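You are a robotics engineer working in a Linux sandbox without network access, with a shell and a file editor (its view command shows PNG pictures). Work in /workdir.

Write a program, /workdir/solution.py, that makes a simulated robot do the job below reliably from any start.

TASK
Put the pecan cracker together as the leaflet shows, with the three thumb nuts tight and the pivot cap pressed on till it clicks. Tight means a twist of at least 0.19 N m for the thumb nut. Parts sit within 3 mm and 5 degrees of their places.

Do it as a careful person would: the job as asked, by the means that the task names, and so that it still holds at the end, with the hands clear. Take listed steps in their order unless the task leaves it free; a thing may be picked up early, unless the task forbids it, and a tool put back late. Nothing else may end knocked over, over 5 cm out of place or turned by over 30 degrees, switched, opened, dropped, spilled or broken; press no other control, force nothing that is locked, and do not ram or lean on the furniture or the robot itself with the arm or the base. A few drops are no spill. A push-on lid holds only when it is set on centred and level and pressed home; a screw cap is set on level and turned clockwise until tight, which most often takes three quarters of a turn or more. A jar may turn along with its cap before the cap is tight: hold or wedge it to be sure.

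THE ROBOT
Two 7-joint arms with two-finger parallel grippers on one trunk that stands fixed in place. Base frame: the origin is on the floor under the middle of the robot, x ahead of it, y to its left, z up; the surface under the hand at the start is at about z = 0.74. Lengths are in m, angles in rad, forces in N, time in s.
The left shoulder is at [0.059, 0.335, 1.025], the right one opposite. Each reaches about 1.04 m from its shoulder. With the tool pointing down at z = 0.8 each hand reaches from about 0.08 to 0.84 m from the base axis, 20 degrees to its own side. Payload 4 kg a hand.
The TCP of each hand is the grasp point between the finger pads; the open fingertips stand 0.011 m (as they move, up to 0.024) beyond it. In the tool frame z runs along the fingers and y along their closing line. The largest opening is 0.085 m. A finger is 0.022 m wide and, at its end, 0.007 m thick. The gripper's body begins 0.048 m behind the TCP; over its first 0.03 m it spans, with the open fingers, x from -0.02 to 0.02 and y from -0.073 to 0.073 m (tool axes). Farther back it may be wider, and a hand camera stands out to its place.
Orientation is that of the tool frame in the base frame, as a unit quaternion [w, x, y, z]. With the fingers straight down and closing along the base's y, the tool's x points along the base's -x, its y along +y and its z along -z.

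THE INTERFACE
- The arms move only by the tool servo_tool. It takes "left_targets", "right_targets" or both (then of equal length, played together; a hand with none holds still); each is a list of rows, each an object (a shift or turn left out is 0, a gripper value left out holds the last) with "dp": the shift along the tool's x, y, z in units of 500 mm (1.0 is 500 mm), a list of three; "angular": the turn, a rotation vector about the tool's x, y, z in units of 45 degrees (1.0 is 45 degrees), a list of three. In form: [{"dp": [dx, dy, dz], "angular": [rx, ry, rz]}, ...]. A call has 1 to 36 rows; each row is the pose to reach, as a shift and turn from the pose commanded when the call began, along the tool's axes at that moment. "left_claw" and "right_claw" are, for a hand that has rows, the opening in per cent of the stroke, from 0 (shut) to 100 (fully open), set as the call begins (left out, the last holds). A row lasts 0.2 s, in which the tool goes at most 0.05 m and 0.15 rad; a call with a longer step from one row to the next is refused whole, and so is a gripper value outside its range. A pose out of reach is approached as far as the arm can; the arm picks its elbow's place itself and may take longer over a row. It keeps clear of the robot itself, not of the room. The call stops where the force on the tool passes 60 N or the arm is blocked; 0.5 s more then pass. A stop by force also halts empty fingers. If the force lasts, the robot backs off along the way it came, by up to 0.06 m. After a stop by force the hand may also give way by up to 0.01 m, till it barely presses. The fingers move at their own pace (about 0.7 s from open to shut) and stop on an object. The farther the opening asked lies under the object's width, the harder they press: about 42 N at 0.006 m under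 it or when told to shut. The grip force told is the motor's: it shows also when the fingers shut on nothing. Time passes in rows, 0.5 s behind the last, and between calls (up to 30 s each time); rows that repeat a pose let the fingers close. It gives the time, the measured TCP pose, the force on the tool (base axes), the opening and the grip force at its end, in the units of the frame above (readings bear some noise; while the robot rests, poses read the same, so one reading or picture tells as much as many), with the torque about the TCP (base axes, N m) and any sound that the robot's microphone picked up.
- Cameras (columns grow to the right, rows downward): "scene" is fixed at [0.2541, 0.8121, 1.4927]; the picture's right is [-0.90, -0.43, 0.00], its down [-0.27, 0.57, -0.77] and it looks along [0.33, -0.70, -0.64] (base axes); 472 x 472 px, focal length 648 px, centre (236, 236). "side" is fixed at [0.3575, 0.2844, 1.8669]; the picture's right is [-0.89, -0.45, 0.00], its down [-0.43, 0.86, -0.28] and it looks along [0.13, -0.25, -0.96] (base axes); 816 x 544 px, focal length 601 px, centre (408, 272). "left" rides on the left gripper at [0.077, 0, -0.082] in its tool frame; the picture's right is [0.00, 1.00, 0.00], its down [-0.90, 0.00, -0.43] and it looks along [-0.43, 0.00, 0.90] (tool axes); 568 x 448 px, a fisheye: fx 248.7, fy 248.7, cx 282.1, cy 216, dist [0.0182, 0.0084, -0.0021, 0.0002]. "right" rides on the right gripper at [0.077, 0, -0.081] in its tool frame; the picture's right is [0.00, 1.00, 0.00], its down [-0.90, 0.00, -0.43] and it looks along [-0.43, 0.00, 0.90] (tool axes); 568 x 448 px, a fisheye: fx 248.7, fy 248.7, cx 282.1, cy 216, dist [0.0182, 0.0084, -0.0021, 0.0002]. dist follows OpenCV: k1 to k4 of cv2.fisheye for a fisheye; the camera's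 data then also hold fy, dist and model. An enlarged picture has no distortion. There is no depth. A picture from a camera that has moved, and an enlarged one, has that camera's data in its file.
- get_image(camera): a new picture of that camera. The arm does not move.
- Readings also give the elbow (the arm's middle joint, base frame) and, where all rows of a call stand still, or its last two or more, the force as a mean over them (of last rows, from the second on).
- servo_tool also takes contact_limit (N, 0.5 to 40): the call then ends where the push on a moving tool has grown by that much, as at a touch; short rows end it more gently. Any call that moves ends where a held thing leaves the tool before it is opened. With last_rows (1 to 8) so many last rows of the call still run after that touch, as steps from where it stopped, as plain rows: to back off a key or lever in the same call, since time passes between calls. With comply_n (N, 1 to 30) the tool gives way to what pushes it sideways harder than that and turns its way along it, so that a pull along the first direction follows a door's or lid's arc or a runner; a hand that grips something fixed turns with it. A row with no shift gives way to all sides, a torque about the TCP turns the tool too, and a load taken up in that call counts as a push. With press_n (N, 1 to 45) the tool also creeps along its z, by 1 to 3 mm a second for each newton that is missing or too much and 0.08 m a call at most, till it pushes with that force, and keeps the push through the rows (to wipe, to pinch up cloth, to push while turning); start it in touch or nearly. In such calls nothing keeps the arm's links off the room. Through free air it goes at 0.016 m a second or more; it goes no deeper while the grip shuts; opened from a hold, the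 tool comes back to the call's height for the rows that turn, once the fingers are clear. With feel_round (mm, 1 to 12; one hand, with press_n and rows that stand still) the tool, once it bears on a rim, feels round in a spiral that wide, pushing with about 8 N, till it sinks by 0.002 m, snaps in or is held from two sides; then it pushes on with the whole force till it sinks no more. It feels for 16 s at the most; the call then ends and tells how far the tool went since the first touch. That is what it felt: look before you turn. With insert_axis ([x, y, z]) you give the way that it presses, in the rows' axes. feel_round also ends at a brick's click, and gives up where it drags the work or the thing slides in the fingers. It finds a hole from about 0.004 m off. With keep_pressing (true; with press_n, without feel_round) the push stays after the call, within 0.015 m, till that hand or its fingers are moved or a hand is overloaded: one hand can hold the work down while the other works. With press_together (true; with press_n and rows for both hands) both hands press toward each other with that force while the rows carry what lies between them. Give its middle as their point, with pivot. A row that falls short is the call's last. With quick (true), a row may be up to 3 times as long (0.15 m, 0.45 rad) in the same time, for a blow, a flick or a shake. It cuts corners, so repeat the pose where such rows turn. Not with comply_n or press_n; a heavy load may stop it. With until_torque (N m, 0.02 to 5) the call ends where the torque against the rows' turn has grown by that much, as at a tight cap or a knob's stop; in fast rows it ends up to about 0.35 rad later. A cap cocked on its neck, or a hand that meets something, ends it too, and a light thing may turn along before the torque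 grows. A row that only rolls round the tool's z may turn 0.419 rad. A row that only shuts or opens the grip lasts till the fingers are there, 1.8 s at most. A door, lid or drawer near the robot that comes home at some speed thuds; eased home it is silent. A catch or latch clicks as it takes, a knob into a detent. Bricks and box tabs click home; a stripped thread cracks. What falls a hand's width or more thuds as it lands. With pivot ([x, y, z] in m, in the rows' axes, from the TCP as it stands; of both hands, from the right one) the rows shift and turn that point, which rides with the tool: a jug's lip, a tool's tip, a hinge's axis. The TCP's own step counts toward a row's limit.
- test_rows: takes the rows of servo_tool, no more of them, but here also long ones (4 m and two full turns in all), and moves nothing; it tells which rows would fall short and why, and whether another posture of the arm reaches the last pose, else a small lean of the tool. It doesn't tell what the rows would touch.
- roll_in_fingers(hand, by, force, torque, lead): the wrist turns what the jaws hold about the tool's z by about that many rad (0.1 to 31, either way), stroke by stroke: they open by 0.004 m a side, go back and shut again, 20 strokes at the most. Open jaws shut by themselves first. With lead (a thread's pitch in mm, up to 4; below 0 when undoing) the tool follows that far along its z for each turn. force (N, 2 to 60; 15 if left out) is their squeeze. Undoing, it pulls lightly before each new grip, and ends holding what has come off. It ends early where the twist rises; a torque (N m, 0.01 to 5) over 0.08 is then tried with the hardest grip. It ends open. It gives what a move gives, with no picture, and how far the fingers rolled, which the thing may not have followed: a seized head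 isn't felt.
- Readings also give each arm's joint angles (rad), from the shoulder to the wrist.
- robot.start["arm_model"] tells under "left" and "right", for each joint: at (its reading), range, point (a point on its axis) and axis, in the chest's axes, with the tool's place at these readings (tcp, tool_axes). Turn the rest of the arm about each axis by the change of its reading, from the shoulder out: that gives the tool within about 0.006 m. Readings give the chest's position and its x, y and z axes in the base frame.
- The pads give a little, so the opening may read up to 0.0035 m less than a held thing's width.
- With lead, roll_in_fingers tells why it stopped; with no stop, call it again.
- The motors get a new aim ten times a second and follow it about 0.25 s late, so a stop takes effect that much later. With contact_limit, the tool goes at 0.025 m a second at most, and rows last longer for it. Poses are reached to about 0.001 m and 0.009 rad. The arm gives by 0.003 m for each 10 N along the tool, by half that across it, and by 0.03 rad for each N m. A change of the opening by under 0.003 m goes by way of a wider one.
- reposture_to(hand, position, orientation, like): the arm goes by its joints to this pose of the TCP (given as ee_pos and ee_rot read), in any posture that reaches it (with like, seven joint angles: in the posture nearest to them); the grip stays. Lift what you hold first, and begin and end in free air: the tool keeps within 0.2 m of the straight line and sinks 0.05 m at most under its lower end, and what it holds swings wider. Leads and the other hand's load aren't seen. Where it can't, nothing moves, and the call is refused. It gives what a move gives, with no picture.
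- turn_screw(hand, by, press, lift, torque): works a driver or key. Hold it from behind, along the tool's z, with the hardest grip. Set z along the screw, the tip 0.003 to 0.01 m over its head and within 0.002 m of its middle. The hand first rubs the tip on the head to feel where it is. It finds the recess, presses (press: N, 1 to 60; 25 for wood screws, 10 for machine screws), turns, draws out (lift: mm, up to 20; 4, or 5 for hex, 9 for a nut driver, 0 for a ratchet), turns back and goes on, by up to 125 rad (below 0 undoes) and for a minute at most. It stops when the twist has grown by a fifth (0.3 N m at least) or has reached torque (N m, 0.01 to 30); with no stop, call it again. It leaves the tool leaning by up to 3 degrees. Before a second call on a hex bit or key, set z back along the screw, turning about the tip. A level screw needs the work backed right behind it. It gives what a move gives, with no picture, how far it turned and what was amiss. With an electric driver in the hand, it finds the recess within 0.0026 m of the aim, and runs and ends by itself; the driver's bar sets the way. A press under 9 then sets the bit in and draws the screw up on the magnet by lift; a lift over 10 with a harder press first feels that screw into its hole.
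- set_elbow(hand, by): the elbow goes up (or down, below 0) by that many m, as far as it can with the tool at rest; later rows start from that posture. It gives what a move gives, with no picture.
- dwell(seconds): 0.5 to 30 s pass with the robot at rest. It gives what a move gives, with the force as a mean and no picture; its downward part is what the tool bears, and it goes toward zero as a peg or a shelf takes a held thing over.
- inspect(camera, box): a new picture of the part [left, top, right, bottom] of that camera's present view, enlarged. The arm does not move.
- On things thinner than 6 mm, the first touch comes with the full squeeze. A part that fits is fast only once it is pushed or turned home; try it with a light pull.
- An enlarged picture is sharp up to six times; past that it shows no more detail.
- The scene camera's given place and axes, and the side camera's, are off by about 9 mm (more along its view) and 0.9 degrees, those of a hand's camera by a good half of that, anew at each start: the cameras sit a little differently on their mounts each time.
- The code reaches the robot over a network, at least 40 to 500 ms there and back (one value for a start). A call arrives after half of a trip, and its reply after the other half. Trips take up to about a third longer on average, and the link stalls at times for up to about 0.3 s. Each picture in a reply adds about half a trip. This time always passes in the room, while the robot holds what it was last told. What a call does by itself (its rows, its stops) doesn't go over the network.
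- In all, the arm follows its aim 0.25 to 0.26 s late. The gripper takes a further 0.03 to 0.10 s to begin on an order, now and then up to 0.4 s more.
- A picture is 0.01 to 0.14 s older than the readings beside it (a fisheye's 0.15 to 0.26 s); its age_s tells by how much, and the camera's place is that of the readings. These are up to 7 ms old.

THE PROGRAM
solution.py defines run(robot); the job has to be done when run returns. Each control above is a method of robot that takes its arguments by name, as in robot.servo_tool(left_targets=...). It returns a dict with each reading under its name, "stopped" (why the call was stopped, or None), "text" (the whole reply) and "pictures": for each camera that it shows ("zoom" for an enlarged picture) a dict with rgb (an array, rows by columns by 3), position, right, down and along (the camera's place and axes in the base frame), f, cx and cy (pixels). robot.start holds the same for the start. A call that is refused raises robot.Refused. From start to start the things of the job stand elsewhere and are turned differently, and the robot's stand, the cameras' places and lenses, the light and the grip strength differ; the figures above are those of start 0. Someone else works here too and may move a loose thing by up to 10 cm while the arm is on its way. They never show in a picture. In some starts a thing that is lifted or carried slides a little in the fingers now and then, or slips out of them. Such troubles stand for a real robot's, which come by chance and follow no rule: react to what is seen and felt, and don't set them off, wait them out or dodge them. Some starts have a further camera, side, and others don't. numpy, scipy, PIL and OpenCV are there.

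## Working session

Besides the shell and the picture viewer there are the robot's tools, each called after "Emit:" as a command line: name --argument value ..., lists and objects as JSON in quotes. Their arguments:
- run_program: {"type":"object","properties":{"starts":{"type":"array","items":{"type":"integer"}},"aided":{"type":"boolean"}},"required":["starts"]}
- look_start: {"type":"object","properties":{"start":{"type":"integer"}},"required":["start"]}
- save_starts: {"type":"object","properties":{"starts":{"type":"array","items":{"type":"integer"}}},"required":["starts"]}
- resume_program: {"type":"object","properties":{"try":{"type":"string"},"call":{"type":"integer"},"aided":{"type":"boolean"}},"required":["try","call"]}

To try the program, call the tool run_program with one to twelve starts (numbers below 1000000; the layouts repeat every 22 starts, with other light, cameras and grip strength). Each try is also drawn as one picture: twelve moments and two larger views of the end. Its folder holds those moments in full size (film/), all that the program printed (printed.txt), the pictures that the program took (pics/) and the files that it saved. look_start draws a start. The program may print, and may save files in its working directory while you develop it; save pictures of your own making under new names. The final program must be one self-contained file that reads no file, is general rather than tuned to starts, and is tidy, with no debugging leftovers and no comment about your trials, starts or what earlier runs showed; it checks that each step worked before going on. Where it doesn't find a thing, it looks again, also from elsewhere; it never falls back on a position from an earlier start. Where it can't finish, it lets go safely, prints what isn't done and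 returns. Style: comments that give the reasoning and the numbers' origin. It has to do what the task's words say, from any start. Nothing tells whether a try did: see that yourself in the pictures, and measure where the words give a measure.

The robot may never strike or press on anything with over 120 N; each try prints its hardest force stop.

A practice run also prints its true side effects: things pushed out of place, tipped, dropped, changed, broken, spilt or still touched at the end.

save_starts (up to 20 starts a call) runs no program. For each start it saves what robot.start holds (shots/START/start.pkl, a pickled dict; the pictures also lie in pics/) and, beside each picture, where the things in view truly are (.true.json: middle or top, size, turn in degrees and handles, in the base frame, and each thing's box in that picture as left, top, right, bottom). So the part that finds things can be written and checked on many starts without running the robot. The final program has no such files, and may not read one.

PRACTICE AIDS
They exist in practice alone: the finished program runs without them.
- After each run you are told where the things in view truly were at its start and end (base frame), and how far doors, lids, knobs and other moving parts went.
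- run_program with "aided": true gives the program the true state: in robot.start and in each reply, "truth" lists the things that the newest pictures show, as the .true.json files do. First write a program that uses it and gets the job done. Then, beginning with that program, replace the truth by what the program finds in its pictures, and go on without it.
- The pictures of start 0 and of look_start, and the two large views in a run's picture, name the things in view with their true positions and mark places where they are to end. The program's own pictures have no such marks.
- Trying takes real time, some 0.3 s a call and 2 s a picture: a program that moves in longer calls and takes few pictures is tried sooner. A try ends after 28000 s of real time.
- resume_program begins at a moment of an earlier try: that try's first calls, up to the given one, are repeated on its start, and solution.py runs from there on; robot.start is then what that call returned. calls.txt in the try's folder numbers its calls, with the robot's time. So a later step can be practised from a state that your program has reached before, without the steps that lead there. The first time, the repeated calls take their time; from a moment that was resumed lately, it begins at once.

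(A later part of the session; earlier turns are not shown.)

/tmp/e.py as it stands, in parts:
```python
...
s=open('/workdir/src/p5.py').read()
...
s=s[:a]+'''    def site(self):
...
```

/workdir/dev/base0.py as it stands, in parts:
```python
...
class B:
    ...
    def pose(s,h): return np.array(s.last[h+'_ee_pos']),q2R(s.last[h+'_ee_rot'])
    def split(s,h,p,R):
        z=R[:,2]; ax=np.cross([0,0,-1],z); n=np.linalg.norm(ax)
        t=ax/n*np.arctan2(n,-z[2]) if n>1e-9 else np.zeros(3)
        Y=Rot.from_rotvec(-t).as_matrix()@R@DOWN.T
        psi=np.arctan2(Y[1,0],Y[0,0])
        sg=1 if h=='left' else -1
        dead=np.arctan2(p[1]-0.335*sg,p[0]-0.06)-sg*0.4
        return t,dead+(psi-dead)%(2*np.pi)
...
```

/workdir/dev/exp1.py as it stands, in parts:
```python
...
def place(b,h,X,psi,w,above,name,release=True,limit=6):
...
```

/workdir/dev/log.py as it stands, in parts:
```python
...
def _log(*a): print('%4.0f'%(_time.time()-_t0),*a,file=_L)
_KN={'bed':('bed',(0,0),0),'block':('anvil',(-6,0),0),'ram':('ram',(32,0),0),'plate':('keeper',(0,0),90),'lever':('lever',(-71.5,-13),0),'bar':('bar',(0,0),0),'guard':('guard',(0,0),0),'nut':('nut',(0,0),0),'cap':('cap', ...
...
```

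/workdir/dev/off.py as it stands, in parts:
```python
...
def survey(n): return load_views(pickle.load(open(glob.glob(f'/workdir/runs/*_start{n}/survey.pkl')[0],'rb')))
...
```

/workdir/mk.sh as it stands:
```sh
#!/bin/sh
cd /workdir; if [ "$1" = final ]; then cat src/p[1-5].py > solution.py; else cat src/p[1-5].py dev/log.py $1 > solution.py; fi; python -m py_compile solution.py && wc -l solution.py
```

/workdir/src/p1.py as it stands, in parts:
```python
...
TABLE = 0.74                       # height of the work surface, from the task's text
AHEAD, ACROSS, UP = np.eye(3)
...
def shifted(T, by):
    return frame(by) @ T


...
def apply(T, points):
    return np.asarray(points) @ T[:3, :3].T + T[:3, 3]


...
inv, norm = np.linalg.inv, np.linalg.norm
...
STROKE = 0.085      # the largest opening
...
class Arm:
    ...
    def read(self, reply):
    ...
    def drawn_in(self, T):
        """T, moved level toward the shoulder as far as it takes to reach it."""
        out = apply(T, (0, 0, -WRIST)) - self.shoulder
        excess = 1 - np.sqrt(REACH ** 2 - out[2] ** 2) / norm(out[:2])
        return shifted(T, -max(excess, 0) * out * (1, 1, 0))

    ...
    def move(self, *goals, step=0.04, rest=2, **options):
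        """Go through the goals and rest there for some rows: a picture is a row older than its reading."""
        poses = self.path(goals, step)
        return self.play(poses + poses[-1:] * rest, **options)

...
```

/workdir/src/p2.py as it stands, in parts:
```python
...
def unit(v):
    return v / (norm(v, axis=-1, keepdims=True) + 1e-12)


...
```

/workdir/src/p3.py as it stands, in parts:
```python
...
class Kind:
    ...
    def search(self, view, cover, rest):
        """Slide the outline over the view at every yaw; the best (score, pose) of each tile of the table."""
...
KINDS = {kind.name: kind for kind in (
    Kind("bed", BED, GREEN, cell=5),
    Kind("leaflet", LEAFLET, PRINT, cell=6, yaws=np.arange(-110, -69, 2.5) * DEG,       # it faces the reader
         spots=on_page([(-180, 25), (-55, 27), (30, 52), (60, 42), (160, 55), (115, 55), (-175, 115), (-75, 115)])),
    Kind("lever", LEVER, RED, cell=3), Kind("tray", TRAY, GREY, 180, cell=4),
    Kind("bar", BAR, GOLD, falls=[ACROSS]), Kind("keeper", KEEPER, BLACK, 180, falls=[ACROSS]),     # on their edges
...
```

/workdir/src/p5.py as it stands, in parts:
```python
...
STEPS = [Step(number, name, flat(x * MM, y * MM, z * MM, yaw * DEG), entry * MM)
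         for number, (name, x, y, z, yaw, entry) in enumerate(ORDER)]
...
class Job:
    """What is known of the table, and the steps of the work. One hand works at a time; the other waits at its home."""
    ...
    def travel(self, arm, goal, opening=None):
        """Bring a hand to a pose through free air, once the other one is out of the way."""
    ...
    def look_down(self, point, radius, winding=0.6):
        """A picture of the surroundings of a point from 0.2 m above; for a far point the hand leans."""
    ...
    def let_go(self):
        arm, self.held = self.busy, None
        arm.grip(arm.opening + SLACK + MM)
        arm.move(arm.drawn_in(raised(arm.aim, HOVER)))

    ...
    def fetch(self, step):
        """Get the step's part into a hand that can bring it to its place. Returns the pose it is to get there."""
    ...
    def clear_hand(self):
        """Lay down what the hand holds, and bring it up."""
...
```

Emit:
run_program --starts '[600,601,602,603,604,605,606,607,608,609,610]'

```text
start 600: the program ran to its end; ended at 1212 s after 473 calls; force stops 0; side effects: none; picture: runs/041_start600/film.png
truly, at the start (base frame, m): cracker bed middle [0.629, -0.004, 0.769], turned 10.0 degrees; anvil block middle [0.515, 0.276, 0.753], turned -2.0 degrees; ram middle [0.574, 0.143, 0.76], turned 44.0 degrees; keeper plate middle [0.627, 0.4, 0.745], turned 149.0 degrees; cracker lever middle [0.744, -0.341, 0.76], turned -118.0 degrees; connecting bar middle [0.581, -0.485, 0.745], turned -55.0 degrees; shell guard middle [0.68, 0.211, 0.76], turned 151.0 degrees; thumb nut middle [0.564, -0.301, 0.751], turned -29.0 degrees; thumb nut middle [0.751, -0.191, 0.747], turned -88.0 degrees; thumb nut middle [0.437, -0.295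, 0.747], turned -41.0 degrees; pivot cap middle [0.34, -0.137, 0.748], turned 71.0 degrees; parts tray middle [0.555, -0.241, 0.745], turned -84.0 degrees
truly, at the end (base frame, m): cracker bed middle [0.599, -0.007, 0.769], turned 20.0 degrees; anvil block middle [0.495, -0.031, 0.767], turned 20.0 degrees; ram middle [0.588, 0.002, 0.774], turned 20.0 degrees; keeper plate middle [0.586, 0.002, 0.78], turned -160.0 degrees; cracker lever middle [0.747, 0.041, 0.774], turned 20.0 degrees; connecting bar middle [0.646, 0.022, 0.779], turned 19.0 degrees; shell guard middle [0.539, -0.015, 0.774], turned 20.0 degrees; thumb nut middle [0.489, -0.033, 0.787], turned -33.0 degrees; thumb nut middle [0.576, 0.028, 0.792], turned 70.0 degrees; thumb nut middle [0.595, -0.025, 0.792], turned 69.0 degrees; pivot cap middle [0.684, 0.004, 0.782], turned -135.0 degrees; parts tray middle [0.555, -0.241, 0.745], turned -84.0 degrees
The cracker is assembled.

start 601: the program ran to its end; ended at 1137 s after 389 calls; force stops 0; side effects: none; picture: runs/041_start601/film.png
truly, at the start (base frame, m): cracker bed middle [0.668, 0.083, 0.769], turned 9.0 degrees; anvil block middle [0.551, 0.265, 0.753], turned -139.0 degrees; ram middle [0.456, 0.276, 0.76], turned -142.0 degrees; keeper plate middle [0.842, 0.373, 0.745], turned 134.0 degrees; cracker lever middle [0.791, -0.161, 0.76], turned -90.0 degrees; connecting bar middle [0.415, 0.069, 0.745], turned -101.0 degrees; shell guard middle [0.749, 0.291, 0.76], turned 15.0 degrees; thumb nut middle [0.482, 0.09, 0.747], turned -16.0 degrees; thumb nut middle [0.659, -0.196, 0.747], turned -97.0 degrees; thumb nut middle [0.688, -0.275, 0.747], turned 33.0 degrees; pivot cap middle [0.649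, -0.115, 0.748], turned 147.0 degrees; parts tray middle [0.55, -0.19, 0.745], turned -90.0 degrees
truly, at the end (base frame, m): cracker bed middle [0.627, 0.082, 0.769], turned 25.0 degrees; anvil block middle [0.525, 0.048, 0.767], turned 25.0 degrees; ram middle [0.615, 0.09, 0.774], turned 25.0 degrees; keeper plate middle [0.613, 0.089, 0.78], turned 25.0 degrees; cracker lever middle [0.769, 0.144, 0.774], turned 26.0 degrees; connecting bar middle [0.67, 0.116, 0.779], turned 25.0 degrees; shell guard middle [0.567, 0.068, 0.774], turned -155.0 degrees; thumb nut middle [0.52, 0.045, 0.787], turned 2.0 degrees; thumb nut middle [0.601, 0.114, 0.792], turned 66.0 degrees; thumb nut middle [0.625, 0.063, 0.792], turned -167.0 degrees; pivot cap middle [0.711, 0.101, 0.783], turned 176.0 degrees
The cracker is assembled.

start 602: the program ran to its end; ended at 1439 s after 510 calls; force stops 0; side effects: none; picture: runs/041_start602/film.png
truly, at the start (base frame, m): cracker bed middle [0.495, -0.074, 0.769], turned 16.0 degrees; anvil block middle [0.726, 0.244, 0.753], turned -109.0 degrees; ram middle [0.566, 0.281, 0.76], turned -104.0 degrees; keeper plate middle [0.735, 0.051, 0.745], turned 66.0 degrees; cracker lever middle [0.785, -0.465, 0.76], turned -109.0 degrees; connecting bar middle [0.445, -0.44, 0.745], turned 94.0 degrees; shell guard middle [0.738, -0.047, 0.76], turned 110.0 degrees; thumb nut middle [0.589, -0.225, 0.747], turned -132.0 degrees; thumb nut middle [0.698, -0.249, 0.747], turned -61.0 degrees; thumb nut middle [0.62, -0.296, 0.749], turned 83.0 degrees; pivot cap middle [0.468, -0.244, 0.748], turned -44.0 degrees; parts tray middle [0.577, -0.366, 0.745], turned -76.0 degrees
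truly, at the end (base frame, m): cracker bed middle [0.495, -0.074, 0.769], turned 16.0 degrees; anvil block middle [0.389, -0.092, 0.767], turned 16.0 degrees; ram middle [0.483, -0.065, 0.774], turned 15.0 degrees; keeper plate middle [0.483, -0.066, 0.78], turned 16.0 degrees; cracker lever middle [0.645, -0.037, 0.774], turned 16.0 degrees; connecting bar middle [0.542, -0.048, 0.779], turned 17.0 degrees; shell guard middle [0.433, -0.079, 0.774], turned -164.0 degrees; thumb nut middle [0.383, -0.094, 0.787], turned -42.0 degrees; thumb nut middle [0.489, -0.092, 0.792], turned 54.0 degrees; thumb nut middle [0.474, -0.038, 0.792], turned 106.0 degrees; pivot cap middle [0.58, -0.068, 0.783], turned -129.0 degrees; parts tray middle [0.576, -0.367, 0.745], turned -75.0 degrees
Trouble: the nut slipped out of the fingers.
Trouble: the cap isn't where it was.
The cracker is assembled.

start 603: the program ran to its end; ended at 1157 s after 368 calls; force stops 0; side effects: none; picture: runs/041_start603/film.png
truly, at the start (base frame, m): cracker bed middle [0.532, 0.185, 0.769], turned 0.0 degrees; anvil block middle [0.644, 0.318, 0.753], turned 141.0 degrees; ram middle [0.749, 0.108, 0.76], turned 77.0 degrees; keeper plate middle [0.84, 0.398, 0.745], turned 176.0 degrees; cracker lever middle [0.764, -0.083, 0.76], turned -72.0 degrees; connecting bar middle [0.655, 0.022, 0.745], turned 109.0 degrees; shell guard middle [0.492, 0.348, 0.76], turned 102.0 degrees; thumb nut middle [0.729, -0.22, 0.747], turned 73.0 degrees; thumb nut middle [0.665, -0.09, 0.747], turned 138.0 degrees; thumb nut middle [0.409, -0.185, 0.747], turned 153.0 degrees; pivot cap middle [0.665, -0.29, 0.748], turned -30.0 degrees; parts tray middle [0.55, -0.19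, 0.745], turned -90.0 degrees
truly, at the end (base frame, m): cracker bed middle [0.532, 0.185, 0.769], turned 0.0 degrees; anvil block middle [0.426, 0.195, 0.767], turned 0.0 degrees; ram middle [0.525, 0.196, 0.774], turned 0.0 degrees; keeper plate middle [0.523, 0.196, 0.78], turned -180.0 degrees; cracker lever middle [0.688, 0.18, 0.774], turned 0.0 degrees; connecting bar middle [0.587, 0.196, 0.779], turned 0.0 degrees; shell guard middle [0.472, 0.196, 0.774], turned -180.0 degrees; thumb nut middle [0.522, 0.169, 0.792], turned -54.0 degrees; thumb nut middle [0.419, 0.196, 0.787], turned -106.0 degrees; thumb nut middle [0.522, 0.225, 0.792], turned -49.0 degrees; pivot cap middle [0.616, 0.167, 0.783], turned 151.0 degrees
The cracker is assembled.

start 604: the program ran to its end; ended at 1047 s after 357 calls; force stops 0; side effects: none; picture: runs/041_start604/film.png
truly, at the start (base frame, m): cracker bed middle [0.656, 0.129, 0.769], turned -88.0 degrees; anvil block middle [0.701, 0.537, 0.753], turned -44.0 degrees; ram middle [0.486, 0.131, 0.76], turned 63.0 degrees; keeper plate middle [0.923, 0.367, 0.745], turned 146.0 degrees; cracker lever middle [0.734, -0.189, 0.76], turned 1.0 degrees; connecting bar middle [0.389, -0.206, 0.745], turned 92.0 degrees; shell guard middle [0.777, 0.117, 0.76], turned -52.0 degrees; thumb nut middle [0.698, -0.104, 0.747], turned -12.0 degrees; thumb nut middle [0.545, 0.018, 0.747], turned 4.0 degrees; thumb nut middle [0.568, -0.219, 0.751], turned -174.0 degrees; pivot cap middle [0.423, 0.011, 0.748], turned -88.0 degrees; parts tray middle [0.559, -0.216, 0.745], turned -97.0 degrees
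truly, at the end (base frame, m): cracker bed middle [0.656, 0.129, 0.769], turned -88.0 degrees; anvil block middle [0.663, 0.237, 0.767], turned -88.0 degrees; ram middle [0.667, 0.138, 0.774], turned -88.0 degrees; keeper plate middle [0.668, 0.14, 0.78], turned 93.0 degrees; cracker lever middle [0.658, -0.026, 0.774], turned -88.0 degrees; connecting bar middle [0.671, 0.076, 0.779], turned -87.0 degrees; shell guard middle [0.666, 0.189, 0.774], turned 92.0 degrees; thumb nut middle [0.695, 0.141, 0.792], turned -87.0 degrees; thumb nut middle [0.663, 0.242, 0.787], turned -104.0 degrees; thumb nut middle [0.639, 0.138, 0.792], turned -36.0 degrees; pivot cap middle [0.641, 0.044, 0.783], turned 26.0 degrees; parts tray middle [0.559, -0.216, 0.745], turned -97.0 degrees
The cracker is assembled.

start 605: the program ran to its end; ended at 1138 s after 383 calls; force stops 0; side effects: none; picture: runs/041_start605/film.png
truly, at the start (base frame, m): cracker bed middle [0.66, 0.02, 0.769], turned -90.0 degrees; anvil block middle [0.465, 0.104, 0.753], turned -100.0 degrees; ram middle [0.68, 0.263, 0.76], turned 82.0 degrees; keeper plate middle [0.781, 0.132, 0.745], turned 92.0 degrees; cracker lever middle [0.785, -0.315, 0.76], turned -94.0 degrees; connecting bar middle [0.773, -0.177, 0.745], turned -132.0 degrees; shell guard middle [0.55, 0.144, 0.76], turned 28.0 degrees; thumb nut middle [0.505, -0.064, 0.747], turned -19.0 degrees; thumb nut middle [0.708, -0.292, 0.747], turned 62.0 degrees; thumb nut middle [0.643, -0.339, 0.747], turned -175.0 degrees; pivot cap middle [0.451, -0.119, 0.748], turned 83.0 degrees; parts tray middle [0.55, -0.29, 0.745], turned -90.0 degrees
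truly, at the end (base frame, m): cracker bed middle [0.66, 0.02, 0.769], turned -90.0 degrees; anvil block middle [0.672, 0.128, 0.767], turned -90.0 degrees; ram middle [0.673, 0.027, 0.774], turned -89.0 degrees; keeper plate middle [0.673, 0.029, 0.78], turned -90.0 degrees; cracker lever middle [0.654, -0.136, 0.774], turned -91.0 degrees; connecting bar middle [0.673, -0.035, 0.779], turned -91.0 degrees; shell guard middle [0.673, 0.08, 0.774], turned -90.0 degrees; thumb nut middle [0.672, 0.133, 0.787], turned 86.0 degrees; thumb nut middle [0.7, 0.03, 0.792], turned -171.0 degrees; thumb nut middle [0.644, 0.03, 0.792], turned 13.0 degrees; pivot cap middle [0.642, -0.064, 0.783], turned -43.0 degrees; parts tray middle [0.55, -0.29, 0.745], turned -90.0 degrees
The cracker is assembled.

start 606: the program ran to its end; ended at 1452 s after 436 calls; force stops 0; side effects: none; picture: runs/041_start606/film.png
truly, at the start (base frame, m): cracker bed middle [0.539, 0.159, 0.769], turned 180.0 degrees; anvil block middle [0.768, 0.324, 0.753], turned -1.0 degrees; ram middle [0.639, 0.3, 0.76], turned -96.0 degrees; keeper plate middle [0.758, 0.137, 0.745], turned 104.0 degrees; cracker lever middle [0.721, -0.103, 0.76], turned -32.0 degrees; connecting bar middle [0.492, -0.039, 0.745], turned -147.0 degrees; shell guard middle [0.581, 0.05, 0.76], turned -172.0 degrees; thumb nut middle [0.836, -0.39, 0.747], turned 135.0 degrees; thumb nut middle [0.472, -0.138, 0.747], turned -39.0 degrees; thumb nut middle [0.571, -0.143, 0.747], turned -19.0 degrees; pivot cap middle [0.779, -0.308, 0.748], turned -24.0 degrees; parts tray middle [0.6, -0.29, 0.745], turned -90.0 degrees
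truly, at the end (base frame, m): cracker bed middle [0.539, 0.159, 0.769], turned 180.0 degrees; anvil block middle [0.646, 0.147, 0.767], turned 180.0 degrees; ram middle [0.546, 0.147, 0.774], turned -178.0 degrees; keeper plate middle [0.549, 0.146, 0.78], turned 0.0 degrees; cracker lever middle [0.383, 0.166, 0.774], turned 179.0 degrees; connecting bar middle [0.484, 0.146, 0.779], turned 179.0 degrees; shell guard middle [0.598, 0.147, 0.774], turned 180.0 degrees; thumb nut middle [0.549, 0.175, 0.792], turned 149.0 degrees; thumb nut middle [0.548, 0.119, 0.792], turned 160.0 degrees; thumb nut middle [0.652, 0.147, 0.787], turned -124.0 degrees; pivot cap middle [0.455, 0.178, 0.783], turned 76.0 degrees; parts tray middle [0.6, -0.29, 0.745], turned -90.0 degrees
Trouble: the anvil slipped out of the fingers.
Trouble: the nut slipped out of the fingers.
Trouble: the fingers were stopped on the way to the nut.
The cracker is assembled.

start 607: the program ran to its end; ended at 1154 s after 385 calls; force stops 0; side effects: none; picture: runs/041_start607/film.png
truly, at the start (base frame, m): cracker bed middle [0.502, 0.176, 0.769], turned -9.0 degrees; anvil block middle [0.534, -0.044, 0.753], turned 9.0 degrees; ram middle [0.664, 0.398, 0.76], turned -124.0 degrees; keeper plate middle [0.882, 0.335, 0.745], turned -100.0 degrees; cracker lever middle [0.917, -0.346, 0.76], turned -91.0 degrees; connecting bar middle [0.658, -0.122, 0.745], turned 135.0 degrees; shell guard middle [0.756, 0.204, 0.76], turned -5.0 degrees; thumb nut middle [0.436, -0.23, 0.751], turned 30.0 degrees; thumb nut middle [0.746, -0.455, 0.747], turned -74.0 degrees; thumb nut middle [0.688, -0.334, 0.747], turned -141.0 degrees; pivot cap middle [0.491, -0.245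, 0.752], turned -26.0 degrees; parts tray middle [0.452, -0.192, 0.745], turned -70.0 degrees
truly, at the end (base frame, m): cracker bed middle [0.501, 0.176, 0.769], turned -9.0 degrees; anvil block middle [0.397, 0.205, 0.767], turned -9.0 degrees; ram middle [0.496, 0.189, 0.774], turned -10.0 degrees; keeper plate middle [0.493, 0.189, 0.78], turned 171.0 degrees; cracker lever middle [0.654, 0.146, 0.774], turned -9.0 degrees; connecting bar middle [0.556, 0.179, 0.779], turned -10.0 degrees; shell guard middle [0.444, 0.197, 0.774], turned -9.0 degrees; thumb nut middle [0.391, 0.206, 0.787], turned 59.0 degrees; thumb nut middle [0.488, 0.162, 0.792], turned -45.0 degrees; thumb nut middle [0.498, 0.217, 0.792], turned 130.0 degrees; pivot cap middle [0.581, 0.145, 0.783], turned -15.0 degrees; parts tray middle [0.452, -0.192, 0.745], turned -70.0 degrees
Trouble: the fingers didn't close on the nut.
The cracker is assembled.

start 608: the program ran to its end; ended at 1102 s after 378 calls; force stops 0; side effects: none; picture: runs/041_start608/film.png
truly, at the start (base frame, m): cracker bed middle [0.565, 0.075, 0.769], turned -177.0 degrees; anvil block middle [0.566, 0.512, 0.753], turned -158.0 degrees; ram middle [0.755, 0.097, 0.76], turned -67.0 degrees; keeper plate middle [0.87, 0.439, 0.745], turned 176.0 degrees; cracker lever middle [0.757, -0.195, 0.76], turned -80.0 degrees; connecting bar middle [0.654, -0.155, 0.745], turned -85.0 degrees; shell guard middle [0.704, 0.233, 0.76], turned 23.0 degrees; thumb nut middle [0.619, 0.273, 0.747], turned 3.0 degrees; thumb nut middle [0.635, 0.208, 0.747], turned 4.0 degrees; thumb nut middle [0.371, 0.049, 0.747], turned -46.0 degrees; pivot cap middle [0.436, -0.199, 0.752],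 turned 83.0 degrees; parts tray middle [0.469, -0.163, 0.745], turned -87.0 degrees
truly, at the end (base frame, m): cracker bed middle [0.565, 0.074, 0.769], turned -177.0 degrees; anvil block middle [0.673, 0.068, 0.767], turned -177.0 degrees; ram middle [0.575, 0.063, 0.774], turned -177.0 degrees; keeper plate middle [0.577, 0.062, 0.78], turned -177.0 degrees; cracker lever middle [0.41, 0.07, 0.774], turned -177.0 degrees; connecting bar middle [0.513, 0.059, 0.779], turned -177.0 degrees; shell guard middle [0.625, 0.065, 0.774], turned 3.0 degrees; thumb nut middle [0.575, 0.091, 0.792], turned 120.0 degrees; thumb nut middle [0.679, 0.069, 0.787], turned 156.0 degrees; thumb nut middle [0.578, 0.035, 0.792], turned -162.0 degrees; pivot cap middle [0.481, 0.088, 0.783], turned 46.0 degrees; parts tray middle [0.469, -0.163, 0.745], turned -87.0 degrees
Trouble: the fingers didn't close on the bar.
The cracker is assembled.

start 609: the program ran to its end; ended at 1079 s after 419 calls; force stops 0; side effects: none; picture: runs/041_start609/film.png
truly, at the start (base frame, m): cracker bed middle [0.518, 0.205, 0.769], turned 164.0 degrees; anvil block middle [0.652, 0.456, 0.753], turned -39.0 degrees; ram middle [0.663, 0.36, 0.76], turned -166.0 degrees; keeper plate middle [0.742, 0.54, 0.745], turned -51.0 degrees; cracker lever middle [0.441, 0.008, 0.76], turned -155.0 degrees; connecting bar middle [0.432, -0.125, 0.745], turned -171.0 degrees; shell guard middle [0.78, 0.265, 0.76], turned -14.0 degrees; thumb nut middle [0.716, -0.088, 0.751], turned -164.0 degrees; thumb nut middle [0.511, -0.398, 0.747], turned 14.0 degrees; thumb nut middle [0.801, -0.187, 0.747], turned -64.0 degrees; pivot cap middle [0.587, -0.219, 0.748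], turned 16.0 degrees; parts tray middle [0.673, -0.073, 0.745], turned -57.0 degrees
truly, at the end (base frame, m): cracker bed middle [0.518, 0.205, 0.769], turned 164.0 degrees; anvil block middle [0.617, 0.163, 0.767], turned 164.0 degrees; ram middle [0.523, 0.19, 0.774], turned 164.0 degrees; keeper plate middle [0.525, 0.189, 0.78], turned -16.0 degrees; cracker lever middle [0.37, 0.252, 0.774], turned 165.0 degrees; connecting bar middle [0.464, 0.208, 0.779], turned 164.0 degrees; shell guard middle [0.572, 0.176, 0.774], turned -16.0 degrees; thumb nut middle [0.623, 0.162, 0.787], turned 157.0 degrees; thumb nut middle [0.532, 0.217, 0.792], turned 177.0 degrees; thumb nut middle [0.516, 0.164, 0.792], turned -62.0 degrees; pivot cap middle [0.442, 0.245, 0.782], turned 161.0 degrees
The cracker is assembled.

start 610: the program ran to its end; ended at 1810 s after 723 calls; force stops 0; side effects: none; picture: runs/041_start610/film.png
truly, at the start (base frame, m): cracker bed middle [0.726, -0.105, 0.769], turned -96.0 degrees; anvil block middle [0.6, 0.052, 0.753], turned 82.0 degrees; ram middle [0.68, 0.314, 0.76], turned -176.0 degrees; keeper plate middle [0.946, 0.147, 0.745], turned 69.0 degrees; cracker lever middle [0.525, -0.11, 0.76], turned 175.0 degrees; connecting bar middle [0.52, -0.217, 0.745], turned -9.0 degrees; shell guard middle [0.727, 0.111, 0.76], turned -53.0 degrees; thumb nut middle [0.758, -0.327, 0.747], turned -31.0 degrees; thumb nut middle [0.691, -0.309, 0.747], turned 28.0 degrees; thumb nut middle [0.821, -0.331, 0.747], turned 178.0 degrees; pivot cap middle [0.555, -0.326, 0.752], turned 43.0 degrees; parts tray middle [0.571, -0.385, 0.745], turned -79.0 degrees
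truly, at the end (base frame, m): cracker bed middle [0.727, -0.105, 0.769], turned -96.0 degrees; anvil block middle [0.75, 0.0, 0.767], turned -96.0 degrees; ram middle [0.739, -0.098, 0.774], turned -95.0 degrees; keeper plate middle [0.74, -0.096, 0.78], turned 83.0 degrees; cracker lever middle [0.706, -0.259, 0.774], turned -96.0 degrees; connecting bar middle [0.734, -0.159, 0.779], turned -96.0 degrees; shell guard middle [0.745, -0.047, 0.774], turned -96.0 degrees; thumb nut middle [0.767, -0.099, 0.792], turned 34.0 degrees; thumb nut middle [0.751, 0.006, 0.787], turned 151.0 degrees; thumb nut middle [0.712, -0.093, 0.792], turned -178.0 degrees; pivot cap middle [0.7, -0.187, 0.783], turned 159.0 degrees; parts tray middle [0.571, -0.385, 0.745], turned -79.0 degrees
Trouble: the anvil slipped out of the fingers.
Trouble: the ram slipped out of the fingers.
Trouble: the lever slipped out of the fingers.
Trouble: the bar slipped out of the fingers.
Trouble: the bar slipped out of the fingers.
Trouble: the guard slipped out of the fingers.
The cracker is assembled.
```

```bash
cd /workdir && python dev/chk.py <<'E'
600 599 -7 769 20; 495 -31 767 20; 588 2 774 20; 586 2 780 -160; 747 41 774 20; 646 22 779 19; 539 -15 774 20; 489 -33 787 0; 576 28 792 0; 595 -25 792 0; 684 4 782 0
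601 627 82 769 25; 525 48 767 25; 615 90 774 25; 613 89 780 25; 769 144 774 26; 670 116 779 25; 567 68 774 -155; 520 45 787 0; 601 114 792 0; 625 63 792 0; 711 101 783 0
602 495 -74 769 16; 389 -92 767 16; 483 -65 774 15; 483 -66 780 16; 645 -37 774 16; 542 -48 779 17; 433 -79 774 -164; 383 -94 787 0; 489 -92 792 0; 474 -38 792 0; 580 -68 783 0
603 532 185 769 0; 426 195 767 0; 525 196 774 0; 523 196 780 -180; 688 180 774 0; 587 196 779 0; 472 196 774 -180; 522 169 792 0; 419 196 787 0; 522 225 792 0; 616 167 783 0
604 656 129 769 -88; 663 237 767 -88; 667 138 774 -88; 668 140 780 93; 658 -26 774 -88; 671 76 779 -87; 666 189 774 92; 695 141 792 0; 663 242 787 0; 639 138 792 0; 641 44 783 0
605 660 20 769 -90; 672 128 767 -90; 673 27 774 -89; 673 29 780 -90; 654 -136 774 -91; 673 -35 779 -91; 673 80 774 -90; 672 133 787 0; 700 30 792 0; 644 30 792 0; 642 -64 783 0
606 539 159 769 180; 646 147 767 180; 546 147 774 -178; 549 146 780 0; 383 166 774 179; 484 146 779 179; 598 147 774 180; 549 175 792 0; 548 119 792 0; 652 147 787 0; 455 178 783 0
607 501 176 769 -9; 397 205 767 -9; 496 189 774 -10; 493 189 780 171; 654 146 774 -9; 556 179 779 -10; 444 197 774 -9; 391 206 787 0; 488 162 792 0; 498 217 792 0; 581 145 783 0
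608 565 74 769 -177; 673 68 767 -177; 575 63 774 -177; 577 62 780 -177; 410 70 774 -177; 513 59 779 -177; 625 65 774 3; 575 91 792 0; 679 69 787 0; 578 35 792 0; 481 88 783 0
609 518 205 769 164; 617 163 767 164; 523 190 774 164; 525 189 780 -16; 370 252 774 165; 464 208 779 164; 572 176 774 -16; 623 162 787 0; 532 217 792 0; 516 164 792 0; 442 245 782 0
610 727 -105 769 -96; 750 0 767 -96; 739 -98 774 -95; 740 -96 780 83; 706 -259 774 -96; 734 -159 779 -96; 745 -47 774 -96; 767 -99 792 0; 751 6 787 0; 712 -93 792 0; 700 -187 783 0
E
```

```text
600 OK  worst keeper 1.1 mm, anvil 0.5 deg | anv 1.0 ram 0.7 kee 1.1 lev 0.8 bar 0.4 gua 0.9 cap 1.0 nut 0.7
601 OK  worst lever 1.2 mm, lever 0.9 deg | anv 0.4 ram 0.6 kee 0.4 lev 1.2 bar 0.9 gua 0.8 cap 0.4 nut 0.5
602 OK  worst lever 1.6 mm, ram 1.2 deg | anv 0.3 ram 1.0 kee 1.2 lev 1.6 bar 1.6 gua 1.0 cap 0.7 nut 0.9
603 OK  worst anvil 1.8 mm, anvil 0.3 deg | anv 1.8 ram 1.4 kee 1.4 lev 0.9 bar 1.7 gua 0.7 cap 0.4 nut 0.4
604 OK  worst bar 0.8 mm, keeper 0.6 deg | anv 0.7 ram 0.8 kee 0.7 lev 0.7 bar 0.8 gua 0.7 cap 0.7 nut 0.7
605 OK  worst ram 1.4 mm, ram 1.0 deg | anv 1.0 ram 1.4 kee 1.4 lev 1.1 bar 1.4 gua 1.0 cap 0.0 nut 0.0
606 OK  worst bar 1.6 mm, ram 2.3 deg | anv 0.6 ram 0.9 kee 0.9 lev 1.3 bar 1.6 gua 1.0 cap 0.6 nut 0.8
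607 OK  worst ram 1.0 mm, ram 0.8 deg | anv 0.3 ram 1.0 kee 0.5 lev 0.3 bar 0.3 gua 0.6 cap 0.3 nut 0.6
608 OK  worst keeper 1.5 mm, anvil 0.3 deg | anv 0.5 ram 1.4 kee 1.5 lev 0.5 bar 1.2 gua 0.8 cap 1.2 nut 1.0
609 OK  worst keeper 1.8 mm, lever 1.1 deg | anv 0.9 ram 1.4 kee 1.8 lev 0.9 bar 1.3 gua 0.9 cap 1.2 nut 0.6
610 OK  worst bar 1.3 mm, ram 1.1 deg | anv 0.3 ram 0.8 kee 0.3 lev 0.5 bar 1.3 gua 0.5 cap 0.4 nut 0.9
```

View /workdir/runs/041_start610/film.png

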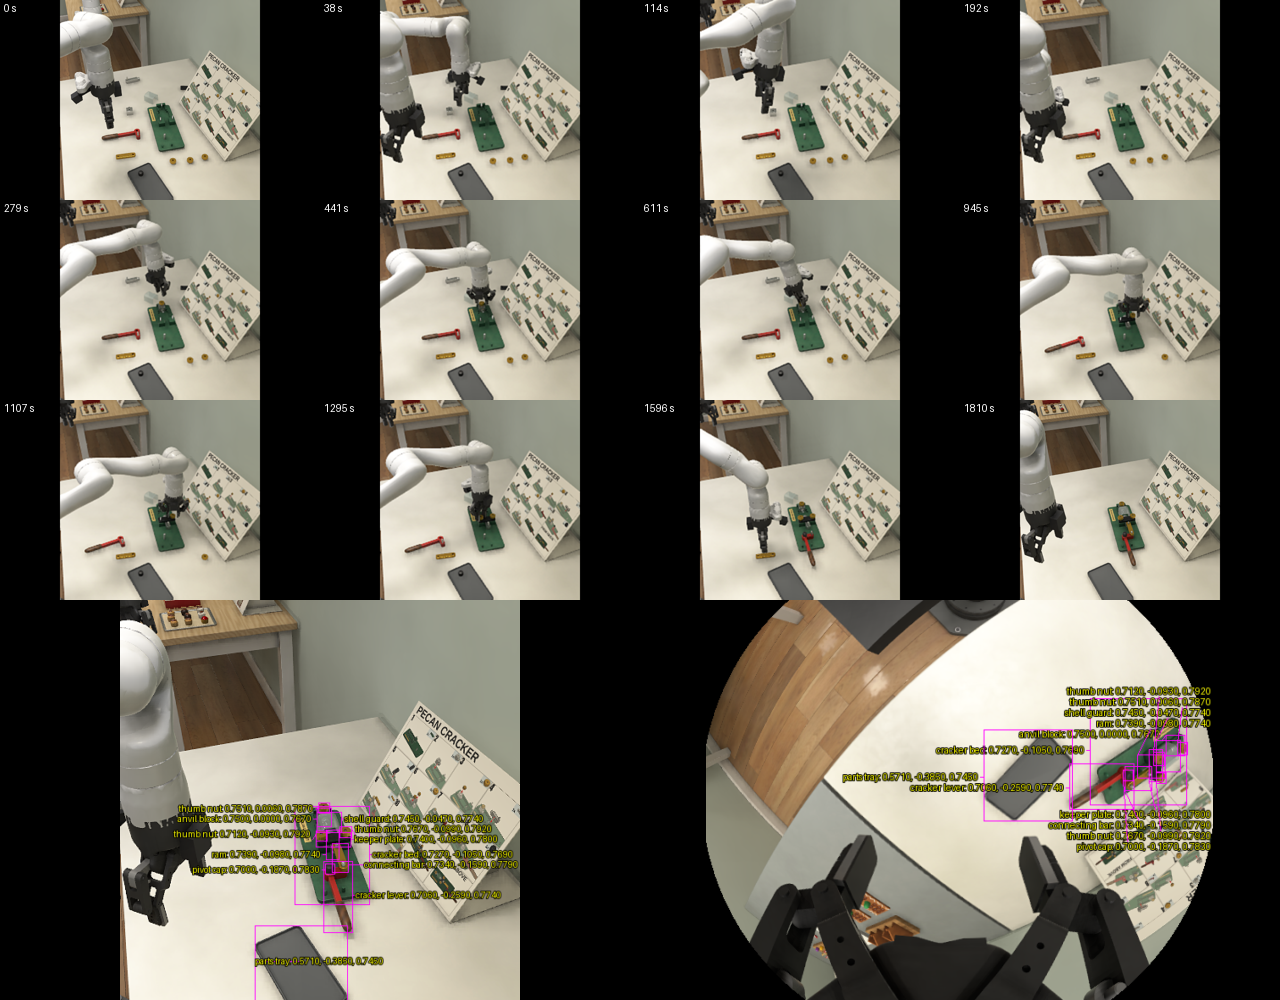

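```bash
cd /workdir && python - <<'E'
import re,glob,numpy as np,collections
rows=[]
for f in sorted(glob.glob('runs/*/log.txt')):
    L=open(f).read().split('\n'); ctx=''
    for i,l in enumerate(L):
        m=re.match(r' *\d+ (INSERT|SET_DOWN) ?(\w*)',l)
        if m: ctx=m.group(1)
        if 'TROUBLE' in l and 'slipped' in l:
            p=next(x for x in L[i::-1] if ' play ' in x)
            off=np.array(re.search(r'off \[([^\]]*)\]',p).group(1).split(),float); row=re.search(r'STOP row (\d+)',p); n=p.split()[3]
            rows.append((f.split('/')[1],l.split()[3],ctx,row and int(row.group(1)),n,round(float(np.hypot(*off[:2])))))
ins=[r for r in rows if r[2]=='INSERT']
print(len(rows),'slips,',len(ins),'on the way to the bed; level distance still to go (mm):',sorted(r[5] for r in ins))
print('rows',sorted(r[3] for r in rows if r[3]))
print([r for r in ins if r[5]<110])
E
```

```text
41 slips, 31 on the way to the bed; level distance still to go (mm): [26, 42, 58, 101, 104, 107, 108, 116, 134, 138, 139, 143, 146, 150, 167, 168, 173, 183, 196, 221, 227, 236, 241, 241, 248, 260, 264, 275, 279, 333, 457]
rows [7, 7, 7, 7, 7, 7, 8, 8, 8, 8, 8, 8, 8, 8, 8, 9, 9, 10, 10, 10, 10, 11, 11, 12, 12, 13, 13, 14, 15, 15, 16, 16, 16, 18, 18, 22, 22, 26, 28, 31, 34]
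[('019_start237', 'nut', 'INSERT', 16, '23', 108), ('025_start241', 'nut', 'INSERT', 9, '25', 58), ('026_start314', 'ram', 'INSERT', 7, '13', 104), ('026_start321', 'nut', 'INSERT', 18, '22', 42), ('039_start415', 'keeper', 'INSERT', 12, '20', 101), ('040_start415', 'nut', 'INSERT', 8, '27', 107), ('040_start415', 'keeper', 'INSERT', 14, '17', 26)]
```

```bash
cd /workdir && cat > out/drops.py <<'E'

_run1=_run
def _run(robot):
    if not robot.start.get('truth'): return _run1(robot)
    job=Job(robot); Job.tighten=lambda s,n:None
    job.survey(STEPS[0],0)
    rng=np.random.default_rng(int(abs(robot.start['left_ee_pos'][0])*1e4)); k0=int(rng.choice([0,0,2,3,3,4,6,6,7]))
    _R['drops']=[]; po=job.place_of
    job.place_of=lambda s:job.bed.pose@s.place
    def guarded(f,step):
        for n in range(3):
            try:
                if n: job.clear_hand(); job.survey(step,0)
                return f(step)
            except Trouble: pass
    def drop(step):
        kind=KINDS[step.name]
        if not any(t.kind is kind and not t.step for t in job.things): return
        put=job.fetch(step); arm,part=job.busy,job.held.part
        a=rng.uniform(0,2*np.pi); r=0.07*np.sqrt(rng.uniform()); b=arm.pose[:3,3]-put[:3,3]; b=unit(b*(1,1,0))
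        T=arm.drawn_in(shifted(put,(r*np.cos(a),r*np.sin(a),0.072-step.place[2,3]))@inv(job.held.hold))
        job.travel(arm,arm.drawn_in(shifted(T,0.03*b)))
        job.held=None; job.things.remove(part)
        arm.move(arm.drawn_in(shifted(T,-0.03*b)),step=0.03,opening=min(STROKE,arm.opening+0.012)); job.let_go()
        p=(T[:3,3]*(1,1,0)+TABLE*UP); vs=[job.look_down(p,0.13,w) for w in(0.6,2.6,4.6)]
        tr=[t for t in _S['truth'] or [] if _KN.get(t['name'].split()[-1],'?')[0]==step.name]
        tr=min(tr,key=lambda t:norm(np.array(t['centre'][:2])-p[:2]),default=None)
        _R['drops'].append(dict(name=step.name,at=p,views=[v.n for v in vs],truth=tr,all=_S['truth'],things=[(t.name,t.pose) for t in job.things]))
        _log('DROP',step.name,tr and (np.round(apply(inv(job.bed.pose),tr['centre'])*1e3),tr.get('tilt'),tr['foot_top_z']))
    for step in STEPS[:k0]: guarded(job.mount,step)
    for step in STEPS[k0:]:
        try: job.clear_hand(); drop(step)
        except Trouble: pass
_run2=run
def run(robot):
    _run2(robot)
    if robot.start.get('truth'): raise SystemError('practice rig')
E
./mk.sh out/drops.py
```

```text
1657 solution.py
```

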